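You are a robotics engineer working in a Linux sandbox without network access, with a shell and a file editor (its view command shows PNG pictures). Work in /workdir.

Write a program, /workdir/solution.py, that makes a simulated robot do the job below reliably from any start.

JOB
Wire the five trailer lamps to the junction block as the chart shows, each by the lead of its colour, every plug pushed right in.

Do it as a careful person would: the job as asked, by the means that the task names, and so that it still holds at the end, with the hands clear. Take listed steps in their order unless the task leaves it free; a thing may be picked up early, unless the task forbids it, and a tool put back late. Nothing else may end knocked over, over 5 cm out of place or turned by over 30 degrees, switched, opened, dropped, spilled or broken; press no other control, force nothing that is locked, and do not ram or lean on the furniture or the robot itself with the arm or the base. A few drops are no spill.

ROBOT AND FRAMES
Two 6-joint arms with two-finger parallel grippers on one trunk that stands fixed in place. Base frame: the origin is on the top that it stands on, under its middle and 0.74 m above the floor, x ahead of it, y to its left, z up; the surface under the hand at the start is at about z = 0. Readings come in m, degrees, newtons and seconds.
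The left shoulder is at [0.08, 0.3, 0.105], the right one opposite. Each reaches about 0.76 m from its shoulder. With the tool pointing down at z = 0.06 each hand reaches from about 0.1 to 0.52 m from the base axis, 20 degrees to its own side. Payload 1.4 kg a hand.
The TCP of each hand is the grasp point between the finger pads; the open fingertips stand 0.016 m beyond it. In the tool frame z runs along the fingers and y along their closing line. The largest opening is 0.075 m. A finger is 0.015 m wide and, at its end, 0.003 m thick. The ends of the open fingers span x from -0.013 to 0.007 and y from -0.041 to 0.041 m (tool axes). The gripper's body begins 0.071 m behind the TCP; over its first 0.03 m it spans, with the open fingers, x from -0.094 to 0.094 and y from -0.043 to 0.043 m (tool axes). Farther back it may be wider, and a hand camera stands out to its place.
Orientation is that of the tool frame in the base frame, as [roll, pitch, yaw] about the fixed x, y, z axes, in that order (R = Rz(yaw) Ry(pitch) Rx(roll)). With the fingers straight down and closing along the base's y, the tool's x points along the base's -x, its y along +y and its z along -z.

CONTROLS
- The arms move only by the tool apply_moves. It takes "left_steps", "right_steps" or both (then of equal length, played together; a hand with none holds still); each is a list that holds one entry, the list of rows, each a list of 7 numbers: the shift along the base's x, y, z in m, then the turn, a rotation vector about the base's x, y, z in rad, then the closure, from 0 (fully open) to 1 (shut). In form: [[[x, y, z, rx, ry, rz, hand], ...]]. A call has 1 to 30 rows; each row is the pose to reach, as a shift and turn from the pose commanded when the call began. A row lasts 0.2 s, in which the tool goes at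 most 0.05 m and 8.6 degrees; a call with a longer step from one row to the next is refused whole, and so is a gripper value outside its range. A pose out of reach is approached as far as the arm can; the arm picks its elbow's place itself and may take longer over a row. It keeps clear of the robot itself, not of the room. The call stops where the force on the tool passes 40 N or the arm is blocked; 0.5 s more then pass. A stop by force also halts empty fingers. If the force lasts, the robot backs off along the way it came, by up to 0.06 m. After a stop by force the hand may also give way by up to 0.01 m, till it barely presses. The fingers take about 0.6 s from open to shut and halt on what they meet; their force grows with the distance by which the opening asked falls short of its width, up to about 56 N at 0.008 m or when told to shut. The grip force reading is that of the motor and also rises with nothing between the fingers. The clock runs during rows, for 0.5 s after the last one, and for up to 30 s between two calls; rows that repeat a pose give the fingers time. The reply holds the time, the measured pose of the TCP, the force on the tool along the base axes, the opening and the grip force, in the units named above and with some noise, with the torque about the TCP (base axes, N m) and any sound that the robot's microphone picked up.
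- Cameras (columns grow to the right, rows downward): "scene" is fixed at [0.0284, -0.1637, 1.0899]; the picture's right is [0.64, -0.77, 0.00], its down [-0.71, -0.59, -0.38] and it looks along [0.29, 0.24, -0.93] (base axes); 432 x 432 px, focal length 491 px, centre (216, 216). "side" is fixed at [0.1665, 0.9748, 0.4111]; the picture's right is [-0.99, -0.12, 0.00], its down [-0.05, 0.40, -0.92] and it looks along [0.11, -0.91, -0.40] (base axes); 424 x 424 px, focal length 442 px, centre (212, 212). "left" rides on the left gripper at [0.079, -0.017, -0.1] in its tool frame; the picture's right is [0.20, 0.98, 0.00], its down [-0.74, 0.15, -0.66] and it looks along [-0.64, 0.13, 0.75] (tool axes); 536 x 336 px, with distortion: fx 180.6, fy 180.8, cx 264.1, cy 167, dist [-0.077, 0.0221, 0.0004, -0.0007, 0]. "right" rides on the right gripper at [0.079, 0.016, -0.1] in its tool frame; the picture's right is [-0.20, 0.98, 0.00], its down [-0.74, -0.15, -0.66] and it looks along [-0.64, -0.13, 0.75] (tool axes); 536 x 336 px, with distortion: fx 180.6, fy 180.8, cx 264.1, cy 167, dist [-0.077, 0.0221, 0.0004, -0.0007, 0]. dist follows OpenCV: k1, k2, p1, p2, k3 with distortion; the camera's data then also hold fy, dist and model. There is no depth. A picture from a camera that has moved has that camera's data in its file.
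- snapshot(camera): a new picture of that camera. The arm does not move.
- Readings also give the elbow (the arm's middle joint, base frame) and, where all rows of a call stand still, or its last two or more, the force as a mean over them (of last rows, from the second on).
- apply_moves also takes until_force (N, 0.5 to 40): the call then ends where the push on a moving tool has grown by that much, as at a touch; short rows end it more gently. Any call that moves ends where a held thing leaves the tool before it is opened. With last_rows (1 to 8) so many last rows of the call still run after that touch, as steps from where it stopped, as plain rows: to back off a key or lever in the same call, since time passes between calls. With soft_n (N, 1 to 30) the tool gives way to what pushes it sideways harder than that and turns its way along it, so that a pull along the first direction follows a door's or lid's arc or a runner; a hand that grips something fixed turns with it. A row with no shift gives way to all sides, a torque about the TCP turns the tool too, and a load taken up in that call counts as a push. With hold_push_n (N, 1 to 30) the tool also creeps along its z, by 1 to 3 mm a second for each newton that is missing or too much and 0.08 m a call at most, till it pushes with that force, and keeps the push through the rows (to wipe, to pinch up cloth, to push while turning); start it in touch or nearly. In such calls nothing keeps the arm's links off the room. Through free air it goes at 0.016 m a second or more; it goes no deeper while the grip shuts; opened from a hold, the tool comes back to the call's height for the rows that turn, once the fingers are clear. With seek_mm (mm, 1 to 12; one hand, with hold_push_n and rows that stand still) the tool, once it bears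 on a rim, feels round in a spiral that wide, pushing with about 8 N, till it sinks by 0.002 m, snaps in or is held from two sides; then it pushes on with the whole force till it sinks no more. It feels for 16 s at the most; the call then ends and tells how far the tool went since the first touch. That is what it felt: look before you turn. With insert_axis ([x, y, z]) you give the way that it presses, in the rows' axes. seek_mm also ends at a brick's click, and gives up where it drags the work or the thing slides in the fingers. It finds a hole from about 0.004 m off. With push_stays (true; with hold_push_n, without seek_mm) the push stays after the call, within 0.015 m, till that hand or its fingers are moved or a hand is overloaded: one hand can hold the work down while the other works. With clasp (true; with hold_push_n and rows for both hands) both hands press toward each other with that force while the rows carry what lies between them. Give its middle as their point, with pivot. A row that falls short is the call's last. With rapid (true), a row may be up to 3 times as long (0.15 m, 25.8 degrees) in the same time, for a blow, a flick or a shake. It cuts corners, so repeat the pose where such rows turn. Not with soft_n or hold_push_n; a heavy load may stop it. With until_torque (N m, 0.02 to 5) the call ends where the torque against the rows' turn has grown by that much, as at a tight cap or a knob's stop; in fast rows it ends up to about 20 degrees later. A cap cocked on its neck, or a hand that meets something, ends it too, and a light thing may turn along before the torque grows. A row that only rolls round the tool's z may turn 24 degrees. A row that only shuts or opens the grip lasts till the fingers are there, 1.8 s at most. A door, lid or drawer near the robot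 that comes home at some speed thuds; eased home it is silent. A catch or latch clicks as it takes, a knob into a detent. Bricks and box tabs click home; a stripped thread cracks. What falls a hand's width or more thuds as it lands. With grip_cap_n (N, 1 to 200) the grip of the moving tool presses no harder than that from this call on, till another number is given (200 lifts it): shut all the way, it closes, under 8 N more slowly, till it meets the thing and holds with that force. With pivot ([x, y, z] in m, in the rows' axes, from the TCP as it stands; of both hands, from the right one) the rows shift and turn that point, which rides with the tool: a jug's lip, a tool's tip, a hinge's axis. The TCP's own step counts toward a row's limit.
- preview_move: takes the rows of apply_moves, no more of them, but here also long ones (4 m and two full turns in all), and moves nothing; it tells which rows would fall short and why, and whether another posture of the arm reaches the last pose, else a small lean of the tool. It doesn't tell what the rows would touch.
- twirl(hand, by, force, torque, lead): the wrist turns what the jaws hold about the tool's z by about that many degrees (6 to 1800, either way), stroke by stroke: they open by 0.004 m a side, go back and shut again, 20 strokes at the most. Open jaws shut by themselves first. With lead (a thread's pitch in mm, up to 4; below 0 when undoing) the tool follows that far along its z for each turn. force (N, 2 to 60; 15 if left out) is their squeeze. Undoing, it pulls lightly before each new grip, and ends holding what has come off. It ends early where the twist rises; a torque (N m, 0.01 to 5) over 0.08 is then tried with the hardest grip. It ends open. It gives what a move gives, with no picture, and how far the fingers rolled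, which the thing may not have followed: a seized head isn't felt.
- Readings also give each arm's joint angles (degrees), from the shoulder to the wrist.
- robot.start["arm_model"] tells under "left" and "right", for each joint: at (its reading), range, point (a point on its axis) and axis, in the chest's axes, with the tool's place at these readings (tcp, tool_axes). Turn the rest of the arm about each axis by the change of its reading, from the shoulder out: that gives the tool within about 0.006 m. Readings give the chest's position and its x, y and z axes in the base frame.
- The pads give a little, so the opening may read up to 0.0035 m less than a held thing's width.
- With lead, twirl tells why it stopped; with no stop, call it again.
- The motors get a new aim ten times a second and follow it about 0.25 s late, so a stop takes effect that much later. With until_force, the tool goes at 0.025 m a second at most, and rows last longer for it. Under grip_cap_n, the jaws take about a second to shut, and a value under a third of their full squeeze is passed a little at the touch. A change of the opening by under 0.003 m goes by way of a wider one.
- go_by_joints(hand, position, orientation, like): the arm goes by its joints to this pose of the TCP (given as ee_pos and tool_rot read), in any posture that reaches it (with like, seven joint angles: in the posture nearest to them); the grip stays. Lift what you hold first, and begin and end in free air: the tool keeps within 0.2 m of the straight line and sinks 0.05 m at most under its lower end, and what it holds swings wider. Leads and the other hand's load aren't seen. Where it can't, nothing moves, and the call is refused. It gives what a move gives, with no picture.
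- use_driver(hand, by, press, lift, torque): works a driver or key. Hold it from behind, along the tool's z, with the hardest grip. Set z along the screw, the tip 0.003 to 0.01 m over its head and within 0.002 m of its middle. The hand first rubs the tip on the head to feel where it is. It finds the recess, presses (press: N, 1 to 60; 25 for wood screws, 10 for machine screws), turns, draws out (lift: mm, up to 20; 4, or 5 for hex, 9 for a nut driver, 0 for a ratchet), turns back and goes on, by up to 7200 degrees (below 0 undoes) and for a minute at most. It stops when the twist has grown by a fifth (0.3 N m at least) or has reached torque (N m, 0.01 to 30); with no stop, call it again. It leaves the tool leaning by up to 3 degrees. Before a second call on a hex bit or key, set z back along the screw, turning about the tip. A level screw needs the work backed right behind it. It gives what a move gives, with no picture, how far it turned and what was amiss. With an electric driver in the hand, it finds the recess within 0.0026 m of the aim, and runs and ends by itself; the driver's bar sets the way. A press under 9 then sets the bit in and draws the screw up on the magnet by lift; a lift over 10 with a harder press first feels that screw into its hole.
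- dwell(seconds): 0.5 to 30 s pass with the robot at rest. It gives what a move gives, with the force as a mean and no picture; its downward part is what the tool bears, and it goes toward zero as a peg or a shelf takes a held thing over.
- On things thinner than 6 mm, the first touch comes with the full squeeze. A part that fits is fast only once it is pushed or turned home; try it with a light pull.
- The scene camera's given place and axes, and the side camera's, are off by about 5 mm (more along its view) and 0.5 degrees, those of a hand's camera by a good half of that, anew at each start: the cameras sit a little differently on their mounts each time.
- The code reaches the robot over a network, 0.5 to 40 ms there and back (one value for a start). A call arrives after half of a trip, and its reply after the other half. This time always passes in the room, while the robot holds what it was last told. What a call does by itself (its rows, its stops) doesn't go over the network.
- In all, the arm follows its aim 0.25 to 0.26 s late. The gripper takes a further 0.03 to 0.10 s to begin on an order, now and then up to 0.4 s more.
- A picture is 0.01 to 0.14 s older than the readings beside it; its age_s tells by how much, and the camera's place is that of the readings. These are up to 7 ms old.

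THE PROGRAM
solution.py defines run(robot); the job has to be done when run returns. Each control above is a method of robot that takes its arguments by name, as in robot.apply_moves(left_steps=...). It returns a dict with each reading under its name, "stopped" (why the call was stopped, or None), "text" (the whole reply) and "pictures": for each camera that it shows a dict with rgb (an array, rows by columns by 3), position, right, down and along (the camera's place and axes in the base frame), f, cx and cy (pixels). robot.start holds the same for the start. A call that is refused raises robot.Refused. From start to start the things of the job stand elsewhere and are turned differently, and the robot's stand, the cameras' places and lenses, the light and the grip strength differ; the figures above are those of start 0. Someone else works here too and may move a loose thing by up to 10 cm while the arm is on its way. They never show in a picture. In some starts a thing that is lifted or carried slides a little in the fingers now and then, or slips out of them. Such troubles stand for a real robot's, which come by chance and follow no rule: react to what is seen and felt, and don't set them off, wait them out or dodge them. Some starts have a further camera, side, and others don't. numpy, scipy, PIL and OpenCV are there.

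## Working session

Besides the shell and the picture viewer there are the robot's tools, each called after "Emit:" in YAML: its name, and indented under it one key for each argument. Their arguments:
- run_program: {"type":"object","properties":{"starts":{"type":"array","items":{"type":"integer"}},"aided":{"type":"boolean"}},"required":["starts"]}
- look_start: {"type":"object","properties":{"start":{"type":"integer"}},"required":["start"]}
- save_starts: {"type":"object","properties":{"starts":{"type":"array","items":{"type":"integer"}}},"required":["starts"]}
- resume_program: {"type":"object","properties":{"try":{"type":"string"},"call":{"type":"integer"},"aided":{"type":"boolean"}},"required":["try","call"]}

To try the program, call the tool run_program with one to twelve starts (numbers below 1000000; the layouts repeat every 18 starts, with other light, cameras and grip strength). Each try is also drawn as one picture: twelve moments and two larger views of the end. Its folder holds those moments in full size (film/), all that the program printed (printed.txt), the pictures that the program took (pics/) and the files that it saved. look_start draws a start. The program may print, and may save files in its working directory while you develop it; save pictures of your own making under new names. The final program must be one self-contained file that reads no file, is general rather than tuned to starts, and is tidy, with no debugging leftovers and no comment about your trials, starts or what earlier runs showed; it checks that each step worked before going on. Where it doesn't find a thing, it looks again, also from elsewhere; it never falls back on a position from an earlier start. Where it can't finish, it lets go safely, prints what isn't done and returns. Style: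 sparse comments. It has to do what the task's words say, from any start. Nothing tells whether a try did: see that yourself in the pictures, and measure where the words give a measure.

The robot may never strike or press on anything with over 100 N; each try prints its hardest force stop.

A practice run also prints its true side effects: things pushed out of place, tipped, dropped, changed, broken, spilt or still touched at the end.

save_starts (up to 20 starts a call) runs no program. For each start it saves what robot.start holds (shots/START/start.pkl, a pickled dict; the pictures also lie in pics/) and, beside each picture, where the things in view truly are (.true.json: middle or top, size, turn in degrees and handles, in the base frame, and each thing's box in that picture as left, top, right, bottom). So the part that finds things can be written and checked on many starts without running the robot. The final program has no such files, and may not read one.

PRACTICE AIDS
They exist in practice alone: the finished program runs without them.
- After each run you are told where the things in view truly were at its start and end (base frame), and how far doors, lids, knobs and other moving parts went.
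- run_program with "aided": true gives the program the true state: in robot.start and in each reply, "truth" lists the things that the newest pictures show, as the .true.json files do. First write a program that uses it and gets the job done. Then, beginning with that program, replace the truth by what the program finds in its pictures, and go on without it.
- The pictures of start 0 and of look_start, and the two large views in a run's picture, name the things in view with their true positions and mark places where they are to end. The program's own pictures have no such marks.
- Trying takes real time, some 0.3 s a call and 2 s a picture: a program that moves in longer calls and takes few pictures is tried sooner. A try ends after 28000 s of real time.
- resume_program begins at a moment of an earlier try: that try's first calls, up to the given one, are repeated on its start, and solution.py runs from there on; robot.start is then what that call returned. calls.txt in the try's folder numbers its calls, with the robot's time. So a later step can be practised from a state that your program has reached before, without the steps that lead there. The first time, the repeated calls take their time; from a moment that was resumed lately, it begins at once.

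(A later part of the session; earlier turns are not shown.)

```bash
cd /workdir && sed -n 1430,1984p solution.py
```

```text
        clear = min(score, *(2 * bars[range(5), colours]), *(fits[range(5), lamps] - 0.4))
        return clear, {COLOURS[colours[n]]: [str(n + 1), self.LAMPS[lamps[n]][0]] for n in range(5)}


PARK = {hand: (np.array([0.2, 0.4 * SIDE[hand], 0.15]), attitude(0, 3)) for hand in HANDS}
# Where along the board each hand stops to look at the sockets.
STOPS = {"left": (0.0, 0.14, 0.28), "right": (-0.08, -0.24, -0.39)}


class Site:
    """Both arms and what they have found out: the board, the chart and the loose plugs."""

    def __init__(self, robot):
        self.robot = robot
        self.arms = {hand: Arm(robot, hand) for hand in HANDS}
        self.board = self.cell = None
        self.scene_fix = np.zeros(3), np.eye(3)
        self.wiring, self.plugs, self.views, self.phantoms = {}, [], [], []

    def open_sockets(self):
        return {colour: [name for name in names if name not in self.board.filled]
                for colour, names in self.wiring.items()}

    def travel(self, arm, goal, opening=None, step=0.045):
        poses = self.cell.route(arm, goal, arm.opening if opening is None else opening, step)
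        return poses is not None and arm.play(poses + poses[-1:], opening)

    def rise(self, arm, back):
        """Goes up from the work: drawing back if the arm can, else straight up or outward."""
        top = arm.p[2] + 0.045

        def stations(way):
            return (arm.p + way + 0.008 * Z, arm.R), ((arm.p + 1.5 * way) * [1, 1, 0] + top * Z, arm.R)

        ways = [back, 0 * back]
        if self.board.local(arm.p)[0] < -0.07:
            ways.append(0.012 * unit((arm.p - shoulder_of(arm.name)) * [1, 1, 0]))
        ways.sort(key=lambda way: not all(self.cell.possible(arm.name, *station) for station in stations(way)))
        return any(arm.go(*stations(way), step=0.016, settle=1) for way in ways)

    def withdraw(self, arm):
        """Brings the arm to its parking place, by a detour if there is no clear way."""
        goal = PARK[arm.name]
        for _ in range(3):
            if np.linalg.norm(arm.p - goal[0]) < 0.02 or self.travel(arm, goal, 0.03):
                return
            self.rise(arm, -0.012 * self.board.R[:, 0])
            if arm.p[2] > 0.11:
                out = (arm.p - shoulder_of(arm.name)) * [1, 1, 0]
                wide = arm.p + unit(out) * max(0.24 - np.linalg.norm(out), 0), arm.R
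                if self.travel(arm, goal, 0.03):
                    return
                if arm.go(wide, step=0.025) and arm.play(swing(arm.name, [arm.aim, goal], 0.025), 0.03):
                    return

    def park(self, arm):
        """If a lead holds the parked hand back, it has caught on a finger: the hand returns to shed it."""
        came_from = arm.p, arm.R
        for shake in (25, -25, None):
            self.withdraw(arm)
            if shake is None or np.linalg.norm(arm.aim[0] - arm.p) < 0.012 or np.linalg.norm(arm.force) < 5:
                break
            if self.travel(arm, came_from, 0.06, 0.025):
                turned = arm.p + 0.03 * Z, about(Z, shake) @ arm.R
                if self.cell.strain(arm.name, *turned, 0.06) < np.inf:
                    arm.go(turned, came_from, step=0.02)
        arm.aim = arm.p, arm.R

    def fixed_views(self):
        views = []
        for name in self.robot.start["pictures"]:
            if name not in HANDS:
                view = View(self.robot.snapshot(camera=name)["pictures"][name])
                if name == "scene":
                    view.p, view.R = self.scene_fix[0] + self.scene_fix[1] @ view.p, self.scene_fix[1] @ view.R
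                views.append(view)
        return views

    def sight(self, arm, close=False):
        """A picture with its camera set right against the board, and the features that did it."""
        view = arm.look()
        shift, tilt = arm.fix(arm.p)
        view.p, view.R = arm.p + shift + tilt @ (view.p - arm.p), tilt @ view.R
        features = self.board.locate(view, arm.p + shift, close)
        if features:
            p, R = arm.pose_in(view)
            arm.fixes.append((arm.p, p - arm.p, R @ arm.R.T))
        return view, features

    def tour(self):
        """Pictures of the sockets from all along the board, each with its features."""
        sights = []
        for hand, arm in self.arms.items():
            for y in STOPS[hand]:
                for back, height in ((0.07, 0.1), (0.055, 0.115), (0.09, 0.09)):
                    pose = arm.as_read(self.board.world([-back, y, height]), attitude(self.board.yaw, LEAN))
                    if self.travel(arm, pose, 0.05):
                        view, features = self.sight(arm)
                        rings = [name for name in features if name in SOCKETS]
                        if len(rings) >= 3:
                            self.board.learn_labels(view, rings)
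                        if len(features) >= 2:
                            sights.append((view, features))
                            break
            self.park(arm)
        return sights

    def recentre(self):
        """Moves the board, and the camera that found it, to where the arms reckon it to be."""
        fixes = [fix for arm in self.arms.values() for fix in arm.fixes]
        read, shifts, _ = (np.array(column) for column in zip(*fixes))
        a, b = (points - points.mean(0) for points in (read + shifts, read))
        twist = np.degrees(np.arctan2(np.cross(a, b)[:, 2].sum(), (a * b)[:, :2].sum() + 0.05))
        R = about(Z, twist)
        shift = (read.mean(0) - R @ (read + shifts).mean(0)) * [1, 1, 0]
        self.board.origin, self.board.yaw = shift + R @ self.board.origin, self.board.yaw + twist
        self.scene_fix = shift, R
        for arm in self.arms.values():
            arm.fixes = [(p, shift + R @ (p + off) - p, R @ tilt) for p, off, tilt in arm.fixes]

    def survey(self):
        """Finds the board and reads the chart. Tells whether both were made out."""
        views = [View(picture) for picture in self.robot.start["pictures"].values()]
        for hand, arm in self.arms.items():
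            arm.play(swing(hand, [arm.aim, PARK[hand]], 0.045) + [PARK[hand]], 0.075)
            views.append(arm.look())
            arm.calibrate([View(self.robot.start["pictures"][hand]), views[-1]])
        fixed = self.fixed_views()
        self.board = Board.from_lenses(fixed[:1]) or Board.from_lenses(fixed + views)
        if self.board is None:
            return False
        self.cell = Cell(self.board, self.arms)
        sights = self.tour()
        if not sights:
            return False
        best = 0.1
        for view in fixed[:1] + [view for view, _ in sights] + views:
            clear, wiring = Chart(view, self.board).read()
            if clear > best:
                best, self.wiring = clear, wiring
            if best > 0.33:
                break
        self.recentre()
        return bool(self.wiring)

    def glance(self, arms):
        views = self.fixed_views()
        for arm in arms:
            views.append(arm.look())
            self.board.locate(views[-1], arm.p)
        return [self.cell.screen(view) for view in views]

    def overview(self):
        self.views = self.glance(self.arms.values())
        self.gather(self.views)

    def scan(self):
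        """Swings each arm over its part of the table, to look there and to clear the fixed cameras' view."""
        views = []
        for hand, arm in self.arms.items():
            for bearing, reach in ((50, 0.2), (-15, 0.2), (-55, 0.19), (-65, 0.3)):
                yaw = bearing * SIDE[hand]
                p = shoulder_of(hand) * [1, 1, 0] + reach * toward(yaw) + 0.14 * Z
                if self.travel(arm, (p, attitude(yaw, -5)), 0.05):
                    views += self.glance([arm])
            self.park(arm)
        self.views += views
        self.gather(views)

    def gather(self, views):
        """Keeps the likeliest loose plugs of each colour; near pictures count for more, old finds for less."""
        def doubt(plug):
            refuted = sum(c == plug.colour and apart(point, plug.at(HOLD)) < 0.02 for c, point in self.phantoms)
            return 100 * np.linalg.norm(plug.middle - plug.view.p) / plug.view.K[0, 0] - plug.score + 0.3 * refuted

        wanted = {colour: len(names) for colour, names in self.open_sockets().items() if names}
        fresh = [plug for view in views for colour in wanted for plug in find_plugs(view, colour, self.cell.on_bench)]
        plugs = []
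        for colour, count in wanted.items():
            found = sorted((plug for plug in fresh + self.plugs if plug.colour == colour), key=doubt)
            best = [p for n, p in enumerate(found) if all(apart(p.middle, q.middle) > 0.04 for q in found[:n])]
            least = min(0.3 + 0.08 * sum(other == colour for other, _ in self.phantoms), 0.62)
            plugs += [p for p in best if p.score > least and doubt(p) < 0.15][:count]
        for plug in plugs:
            plug.score *= 0.8
        self.plugs = plugs

    def stand_ins(self):
        """For each lead whose plug doesn't show, the end of what does."""
        bench, ends = Bench(self.views, self.board), []
        for colour, names in self.open_sockets().items():
            known = [plug.at(BOOT) for plug in self.plugs if plug.colour == colour]
            if len(known) < len(names):
                known += [self.board.world([-0.07, SOCKETS[name], 0])
                          for name in self.wiring[colour] if name not in names]
                ends.append(bench.loose_end(colour, known[0] if known else None))
        return [end for end in ends if end]

    def gap(self, views, name, colour):
        """How far that plug stands out of the socket: infinite if it isn't there, None if these pictures don't tell."""
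        corner = [-0.008, SOCKETS[name] - 0.003, SOCKET_Z + 0.002]
        barrel = self.board.world(grid(corner, -0.004 * X, 0.003 * Y, 5, 3)).reshape(-1, 3)
        gaps = []
        for view in sorted(views, key=lambda view: np.linalg.norm(view.p - barrel[0])):
            uv = view.project(barrel)
            if view.visible(uv).mean() > 0.7 and np.linalg.norm(view.p - barrel[0]) < 0.27:
                plug = in_socket(view, self.board, name, colour)
                fill = view.sample(view.mask(colour), uv)[view.visible(uv)].mean()
                if fill < 0.12:
                    gaps.append(np.inf)
                elif plug.score > 0.5:
                    gaps.append(-self.board.local(plug.front)[0])
        return min(gaps[:2]) if gaps else None


# Offsets (left, up) at which the pin is offered to its socket, in turn.
SEARCH = ((0, 0.001), (0, 0.003), (0, -0.001))
# Shares of the full force with which a plug is pushed, in turn.
LADDER = (0.5, 0.64, 0.77, 0.89, 1.0)


def level_lean(held):
    """The lean of the fingers at which this held plug lies level."""
    return LEAN - held.moved(0, attitude(0, LEAN)).pitch


def stands_out(held):
    """Whether enough of this held plug is free of the fingers for it to go right in."""
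    return (held.front - PAD) @ held.axis > 0.011


class Job(Site):
    """Takes the plugs one by one and pushes them home."""

    def __init__(self, robot):
        super().__init__(robot)
        self.planner, self.idle = None, 0

    def refind(self, view, grasp, point, axis, plug):
        """The gripping point and direction as this close view shows them, and the plug; or None."""
        colour = grasp.plug.colour
        if not grasp.on_plug:
            point, axis, shown = on_lead(view, colour, point, axis, 0.025)
            return (point, axis, None) if shown > 0.4 else None
        fit = plug and follow(view, plug, 0.008)
        if not fit or fit.score < 0.6:
            expected = Plug(colour, point + HOLD * axis, axis)
            guess = seek(view, expected, 0.03 if plug else 0.075, self.board.seated(colour))
            if guess and guess.axis @ axis > 0.6:
                free = on_table(view, guess, 0.01, pitch=0, slack=12)
                tipped = grasp.socket and abs(free.pitch) > 6 and free.score > 0.6
                fit = on_table(view, guess, 0.01, pitch=plug.pitch if plug else free.pitch if tipped else 0)
            elif not fit or fit.score < 0.45:
                self.plugs = [other for other in self.plugs if other is not grasp.plug] + ([guess] if guess else [])
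                self.phantoms += [] if guess else [(colour, grasp.point)]
                return None
        return fit.at(HOLD), unit(fit.axis * [1, 1, 0]), fit

    def approach(self, arm, grasp):
        """Brings the open fingers over the lead, looking twice on the way. Gives the gripping pose and the plug."""
        if not self.travel(arm, self.planner.hover(grasp), 0.03):
            self.planner.note(grasp, weight=3)
            return None
        point, axis, plug = grasp.point, grasp.axis, None
        for height in (0.034, 0.018):
            view = arm.look()
            found = self.refind(view, grasp, point, axis, plug)
            if found is None:
                return None
            point, axis, plug = found
            free = room(view, grasp.plug.colour, point, axis, grasp.radius)
            if plug and (free.min() if grasp.socket else free.max() + self.planner.hemmed_in(plug)) < RADIUS + 0.0035:
                self.planner.crowded += [(plug.colour, grasp.point), (plug.colour, point)]
                return None
            pads = np.clip(free - 0.005, grasp.radius + 0.0015, grasp.radius + (0.005 if grasp.roll else 0.008))
            middle = point + (pads[1] - pads[0]) / 2 * np.cross(Z, axis)
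            moved = apart(point, grasp.point) > 0.025 or axis @ grasp.axis < 0.9
            lean = np.clip(LEAN + plug.pitch, 20, 43) if grasp.socket else grasp.lean
            able = grasp.adapt(self.cell, middle, axis, lean)
            p, R = grasp.pose(middle, axis, pads.sum())
            if (not able or moved and self.cell.margins(arm.name, p, R)[1] < -0.002
                    or not arm.go((p + height * Z, R), step=0.03, opening=pads.sum(), settle=1)):
                self.planner.note(grasp, point, 3)
                return None
        return p, R, plug

    def straddle(self, arm, grasp, p, R, plug):
        """Lowers the fingers on both sides of the plug, by eye where it shows well, else by touch. Gives the plug."""
        # In the hand's shadow the white plug's outline is too faint to tell its distance by.
        faint = plug.colour == "white"
        by_eye = faint == bool(int(self.planner.failures(plug.colour, arm.name, grasp.point)) % 2)
        for stage in range(4):
            view, height = arm.look(), 0.002 if stage else 0.004
            guess = plug
            if stage and faint and not by_eye:
                ray = plug.middle - view.p
                level = arm.p[2] - tip_depth(arm.R, arm.width) + RADIUS + 0.015 * abs(plug.axis[2])
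                guess, height = plug.moved(ray * (level - plug.middle[2]) / ray[2], np.eye(3)), 0.0004
            fit = follow(view, guess, height)
            found = fit if fit.score > 0.45 else guess
            p, plug = p + found.at(HOLD) - plug.at(HOLD), found
            axis = unit(plug.axis * [1, 1, 0])
            along, up = (p - arm.p) @ axis, p[2] + 0.001 - arm.p[2]
            if stage and by_eye and arm.force[2] > 6:
                arm.ease()
                by_eye = False
            up *= by_eye
            if stage == 3 or stage and abs(along) < 0.0025 and abs(up) < 0.0015:
                break
            nudge = np.clip(along, -0.012, 0.012) * axis + np.clip(up, -0.006, 0.006) * Z
            goal = arm.p + nudge if stage else p + 0.002 * Z
            by_eye = bool(by_eye and (stage or fit.score > 0.55))
            if by_eye:
                arm.go((goal, R), step=0.007, settle=1)
            else:
                arm.touch_down(goal, R, 0.003 if stage else 0.006)
        return plug

    def pick(self, arm, grasp):
        """Takes hold of the lead and lifts it. Gives the plug in the tool's frame, or None."""
        found = self.approach(arm, grasp)
        if found is None:
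            return None
        p, R, plug = found
        if grasp.socket:
            plug = self.straddle(arm, grasp, p, R, plug)
        else:
            arm.touch_down(p, R, 0.004 if plug else 0.012)
        # In a rolled hand the lower finger rises as it shuts, so the hand sinks before it grips.
        sink = 0.001 + 1.3 * (arm.opening / 2 - grasp.radius) * abs(np.sin(np.radians(grasp.roll)))
        low = arm.aim[0] - sink * Z, arm.aim[1]
        if sink > 0.0015:
            arm.play([low], 2 * grasp.radius + 0.003)
        arm.play([low] * 3, 0.0)
        self.plugs = [other for other in self.plugs if other.colour != grasp.plug.colour]
        if not grasp.fits(arm.width):
            return self.let_go(arm)
        held, arm.tether = grasp.plug, self.planner.tether(grasp)
        if plug:
            held, level = plug.moved(-arm.R.T @ arm.p, arm.R.T), arm.R.T @ np.cross(Z, plug.axis)
            held = Plug(plug.colour, *(v - level * v[1] / level[1] for v in (held.front, held.axis)))
        self.rise(arm, -0.012 * grasp.axis)
        if not grasp.fits(arm.width):
            return self.let_go(arm)
        grasp.taken = held
        return held

    def let_go(self, arm):
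        arm.grip(max(arm.width + 0.011, 0.018))
        arm.tether = None
        self.rise(arm, -0.007 * toward(angles(arm.R)[0]))

    def lay_down(self, arm, grasp):
        """Brings the lead to its resting place, or back to where it lay, and sets it down."""
        for point, axis in ([grasp.rest] if grasp.rest else []) + [(grasp.point, grasp.axis)]:
            p, R = grasp.pose(point, axis, arm.width)
            trail = 0.045 * (not grasp.on_plug and self.cell.strain(arm.name, p + 0.045 * axis + 0.025 * Z, R) < np.inf)
            if arm.width > 0.001 and self.travel(arm, (p + trail * axis + 0.028 * Z, R), step=0.03):
                arm.touch_down(p, R, 0.012)
                break
        self.let_go(arm)

    def guide(self, arm, name, held, R, ahead, left=0.0, up=0.0):
        """Where the pin's tip belongs when it is so far into that socket.

        Outside the socket it keeps to the camera's line of sight, along which its place is least sure.
        """
        ray, axis = R @ ((held.at(-PIN) - arm.eye[0]) * [1, 0, 1]), self.board.R[:, 0]
        way = ray / (ray @ axis) if ahead < 0 else axis
        return self.board.world([0, SOCKETS[name] + left, SOCKET_Z + up]) + ahead * way

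    def before(self, arm, name, held, roll, *place):
        """The pose, as read, that brings the pin's tip to this place, with the plug as level as the arm can hold it."""
        for lean in np.linspace(np.clip(level_lean(held), 26, 49), LEAN, 5):
            R = attitude(self.board.yaw, lean, roll)
            if Posture(arm.name, self.board.socket(name) - R @ held.at(-PIN), R).spare > 5:
                break
        return arm.as_read(self.guide(arm, name, held, R, *place) - R @ held.at(-PIN), R)

    def check_hold(self, arm, grasp, held, close=True):
        """Sights the board and the held plug. Gives the plug, where its tip is and whether the board showed."""
        view, features = self.sight(arm, close)
        held = as_held(view, *arm.pose_in(view), held, grasp.taken)
        tip = held.moved(*arm.pose_in(view)).at(-PIN)
        return held, tip, bool(features)

    def line_up(self, arm, grasp, held, offset):
        """Steers the pin to just short of its socket. Gives the plug as now held, and where its tip is."""
        for _ in range(2):
            lean = np.clip(level_lean(held), 26, 49)
            arm.go(self.before(arm, grasp.socket, held, grasp.entry, -0.017, *offset), step=0.012, settle=1)
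            held, tip, _ = self.check_hold(arm, grasp, held)
            if abs(np.clip(level_lean(held), 26, 49) - lean) < 4:
                break
        for ahead in (-0.009, -0.0075, -0.006):
            arm.shift(self.guide(arm, grasp.socket, held, arm.R, ahead, *offset) - tip, step=0.008, settle=1)
            held, tip, _ = self.check_hold(arm, grasp, held)
            miss = tip - self.guide(arm, grasp.socket, held, arm.R, self.board.local(tip)[0], *offset)
            if np.linalg.norm(miss) < 0.0015 or not grasp.fits(arm.width):
                break
        return held, tip

    def insert(self, arm, grasp, held):
        """Carries the held plug to its socket and pushes it home. Tells whether it snapped, and how it is held."""
        name, axis = grasp.socket, self.board.R[:, 0]
        aside = 0.0 if name.isdigit() else 0.036 * np.sign(0.3 * SIDE[arm.name] - self.board.socket(name)[1])
        lookouts = (-0.032, aside, 0.002), (-0.02, 0.6 * aside, 0.008), (-0.02, 0.024, 0.028), (-0.02, -0.024, 0.028)
        for place in lookouts:
            if grasp.fits(arm.width) and self.travel(arm, self.before(arm, name, held, grasp.entry, *place), step=0.03):
                held, _, sighted = self.check_hold(arm, grasp, held, False)
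                if sighted:
                    break
        else:
            return False, held
        for left, up in SEARCH:
            if grasp.fits(arm.width):
                held, tip = self.line_up(arm, grasp, held, (left, up))
            if not grasp.fits(arm.width) or not stands_out(held):
                break
            arm.heard, start, first = "", arm.p, self.board.local(tip)[0]
            arm.slide([self.guide(arm, name, held, arm.R, ahead, left, up * ramp(ahead, 0.008, 0.003)) - tip
                       for ahead in np.arange(first + 0.004, 0.02, 0.004)], axis)
            depth = first + (arm.p - start) @ axis
            if depth > -0.006:
                arm.push(axis, arm.p + arm.R @ held.front, LADDER)
            if "snap" in arm.heard:
                return True, held
            arm.shift(-0.012 * axis, step=0.005)
        return False, held

    def press_home(self, arm, name):
        """Takes a plug that is in its socket by the barrel again, and pushes it. Tells whether that was done."""
        colour, roll, along = self.board.filled[name], self.planner.entries[arm.name, name][1], attitude(0, LEAN)[0]
        held, axis = Plug(colour, PAD + HOLD * along, along), self.board.R[:, 0]
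        if not any(self.travel(arm, self.before(arm, name, held, roll, 0.0, left, 0.045), 0.026) and self.sight(arm)[1]
                   for left in (0.0, 0.025, -0.025)):
            return False
        arm.go(self.before(arm, name, held, roll, 0.004, 0.0, 0.022), step=0.012, settle=1)
        gap = self.gap([self.sight(arm, close=True)[0]], name, colour)
        if gap is not None and gap > 0.012:
            del self.board.filled[name]
            return False
        gap = 0.002 if gap is None else gap
        arm.go(self.before(arm, name, held, roll, PIN - max(gap, 0)), step=0.008, settle=1)
        arm.heard = ""
        arm.grip(0.0)
        gripped = 0.0108 < arm.width < 0.014
        if gripped:
            arm.push(axis, arm.p + arm.R @ held.front, LADDER[2:] if gap > 0.002 else [0.85])
        elif arm.width < 0.006:
            del self.board.filled[name]
        self.let_go(arm)
        return gripped

    def press_all(self):
        """Pushes every plug once more, since pulls on the leads draw them out a little. Gives those in doubt."""
        left = list(SOCKETS)
        for choice in (min, min, max):
            for hand, arm in self.arms.items():
                for name in left[::-SIDE[hand]]:
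                    costs = {other: self.planner.entries[other, name][0] for other in HANDS}
                    if name in self.board.filled and costs[hand] < np.inf and hand == choice(costs, key=costs.get):
                        if self.press_home(arm, name):
                            left.remove(name)
                self.park(arm)
            if len(self.board.filled) < len(SOCKETS):
                break
        return left

    def carry_out(self, grasp):
        arm, colour, name = self.arms[grasp.hand], grasp.plug.colour, grasp.socket
        held = self.pick(arm, grasp)
        self.idle += 1
        if held and not name:
            self.lay_down(arm, grasp)
        elif held:
            snapped, held = self.insert(arm, grasp, held)
            if not snapped and grasp.fits(arm.width):
                self.planner.misses.append((arm.name, name))
                grasp.lean = np.clip(level_lean(held), 20, 45)
                found = self.planner.resting_place(grasp, grasp.plug.at(0.2), name, Bench(self.views, self.board))
                grasp.rest = found and found[:2]
                self.lay_down(arm, grasp)
            else:
                self.let_go(arm)
                view, features = self.sight(arm, close=True)
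                gap = self.gap([view] if features else [], name, colour)
                if gap != np.inf and (snapped or gap is not None):
                    self.board.filled[name], self.phantoms, self.idle = colour, [], 0
        if self.idle:
            self.planner.note(grasp)
        self.park(arm)

    def review(self):
        """Looks at every socket, notes which hold their plugs and pushes home what stands far out."""
        for arm in self.arms.values():
            arm.popped = False
        views = [view for view, _ in self.tour()]
        for colour, names in self.wiring.items():
            for name in names:
                gap = self.gap(views, name, colour)
                if gap == np.inf:
                    self.board.filled.pop(name, None)
                elif gap is not None:
                    self.board.filled[name] = colour
                    if gap > 0.0045:
                        arm = self.arms[min(HANDS, key=lambda hand: self.planner.entries[hand, name])]
                        self.press_home(arm, name)
                        self.park(arm)

    def next_grasp(self):
        self.overview()
        grasp = self.planner.choose(self.plugs, self.open_sockets(), self.views)
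        if grasp is None or self.idle % 5 == 4:
            self.scan()
            grasp = self.planner.choose(self.plugs + self.stand_ins(), self.open_sockets(), self.views)
        return grasp

    def disturbed(self):
        """Whether a plug was heard to come out since the sockets were last looked at."""
        return any(arm.popped for arm in self.arms.values())

    def complete(self):
        return len(self.board.filled) == len(SOCKETS) and not self.disturbed()

    def work(self):
        """Does the job. Gives what is left undone."""
        if not self.survey():
            return "the board or the chart could not be made out, so nothing is wired"
        self.planner, stuck = Planner(self.cell), 0
        for _ in range(90):
            if self.disturbed():
                self.review()
            if len(self.board.filled) == len(SOCKETS):
                doubtful = self.press_all()
                if self.complete():
                    self.review()
                if self.complete():
                    return doubtful and "could not press on the plugs in " + ", ".join(doubtful)
                continue
            grasp = self.next_grasp()
            if grasp:
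                self.carry_out(grasp)
            elif stuck < 4:
                stuck += 1
                self.review()
            else:
                break
        missing = [f"{colour} to {name}" for colour, names in self.open_sockets().items() for name in names]
        return ", ".join(missing) or "a plug may not be right in"


def run(robot):
    left = Job(robot).work()
    print(f"Not done: {left}." if left else "All ten plugs are in.")
```

```bash
cd /workdir && ls runs; for r in runs/012* runs/013*; do echo == $r; ls $r; done; for f in runs/012*/*/printed.txt runs/013*/*/printed.txt; do echo "-- $f: $(wc -c < $f)"; cat $f | head -5; done
```

```text
002_start0
003_start0
003_start1
003_start13
003_start4
003_start6
003_start8
004_start0
004_start4
004_start6
005_start4
006_start0
006_start2
006_start4
006_start9
007_start13
007_start16
007_start4
007_start6
007_start8
007_start9
008_start0
008_start1
008_start10
008_start11
008_start14
008_start15
008_start17
008_start2
008_start3
008_start5
008_start7
008_start8
009_start19
009_start21
009_start22
009_start24
009_start25
009_start26
009_start27
009_start28
009_start30
009_start31
009_start33
009_start34
010_start37
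010_start39
010_start43
010_start44
010_start46
010_start52
011_start54
011_start56
011_start58
011_start59
011_start60
011_start63
011_start65
011_start66
011_start69
012_start109
012_start111
012_start115
012_start116
012_start118
012_start121
012_start123
012_start124
012_start125
013_start108
013_start110
013_start112
013_start113
013_start114
013_start117
013_start119
013_start120
013_start122
== runs/012_start109
calls.txt
film
film.png
pics
printed.txt
solution.py
== runs/012_start111
calls.txt
film
film.png
pics
printed.txt
solution.py
== runs/012_start115
calls.txt
film
film.png
pics
printed.txt
solution.py
== runs/012_start116
calls.txt
film
film.png
pics
printed.txt
solution.py
== runs/012_start118
calls.txt
film
film.png
pics
printed.txt
solution.py
== runs/012_start121
calls.txt
film
film.png
pics
printed.txt
solution.py
== runs/012_start123
calls.txt
film
film.png
pics
printed.txt
solution.py
== runs/012_start124
calls.txt
film
film.png
pics
printed.txt
solution.py
== runs/012_start125
calls.txt
film
film.png
pics
printed.txt
solution.py
== runs/013_start108
calls.txt
film
film.png
pics
printed.txt
solution.py
== runs/013_start110
calls.txt
film
film.png
pics
printed.txt
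solution.py
== runs/013_start112
calls.txt
film
film.png
pics
printed.txt
solution.py
== runs/013_start113
calls.txt
film
film.png
pics
printed.txt
solution.py
== runs/013_start114
calls.txt
film
film.png
pics
printed.txt
solution.py
== runs/013_start117
calls.txt
film
film.png
pics
printed.txt
solution.py
== runs/013_start119
calls.txt
film
film.png
pics
printed.txt
solution.py
== runs/013_start120
calls.txt
film
film.png
pics
printed.txt
solution.py
== runs/013_start122
calls.txt
film
film.png
pics
printed.txt
solution.py
-- runs/012*/*/printed.txt: 
-- runs/013*/*/printed.txt: bash: runs/012*/*/printed.txt: No such file or directory
cat: 'runs/012*/*/printed.txt': No such file or directory
bash: runs/013*/*/printed.txt: No such file or directory
cat: 'runs/013*/*/printed.txt': No such file or directory
```

```bash
cd /workdir && for r in runs/012* runs/013*; do printf "%s same=%s calls=%s : " $r "$(cmp -s $r/solution.py solution.py && echo y || echo N)" "$(wc -l < $r/calls.txt)"; tr '\n' ' ' < $r/printed.txt | cut -c1-200; echo; done
```

```text
runs/012_start109 same=y calls=651 : All ten plugs are in. 

runs/012_start111 same=y calls=598 : All ten plugs are in. 

runs/012_start115 same=y calls=914 : All ten plugs are in. 

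runs/012_start116 same=y calls=841 : All ten plugs are in. 

runs/012_start118 same=y calls=931 : All ten plugs are in. 

runs/012_start121 same=y calls=603 : All ten plugs are in. 

runs/012_start123 same=y calls=706 : All ten plugs are in. 

runs/012_start124 same=y calls=1040 : All ten plugs are in. 

runs/012_start125 same=y calls=610 : All ten plugs are in. 

runs/013_start108 same=y calls=597 : All ten plugs are in. 

runs/013_start110 same=y calls=788 : All ten plugs are in. 

runs/013_start112 same=y calls=835 : All ten plugs are in. 

runs/013_start113 same=y calls=590 : All ten plugs are in. 

runs/013_start114 same=y calls=577 : All ten plugs are in. 

runs/013_start117 same=y calls=634 : All ten plugs are in. 

runs/013_start119 same=y calls=1351 : All ten plugs are in. 

runs/013_start120 same=y calls=552 : All ten plugs are in. 

runs/013_start122 same=y calls=1658 : All ten plugs are in. 
```

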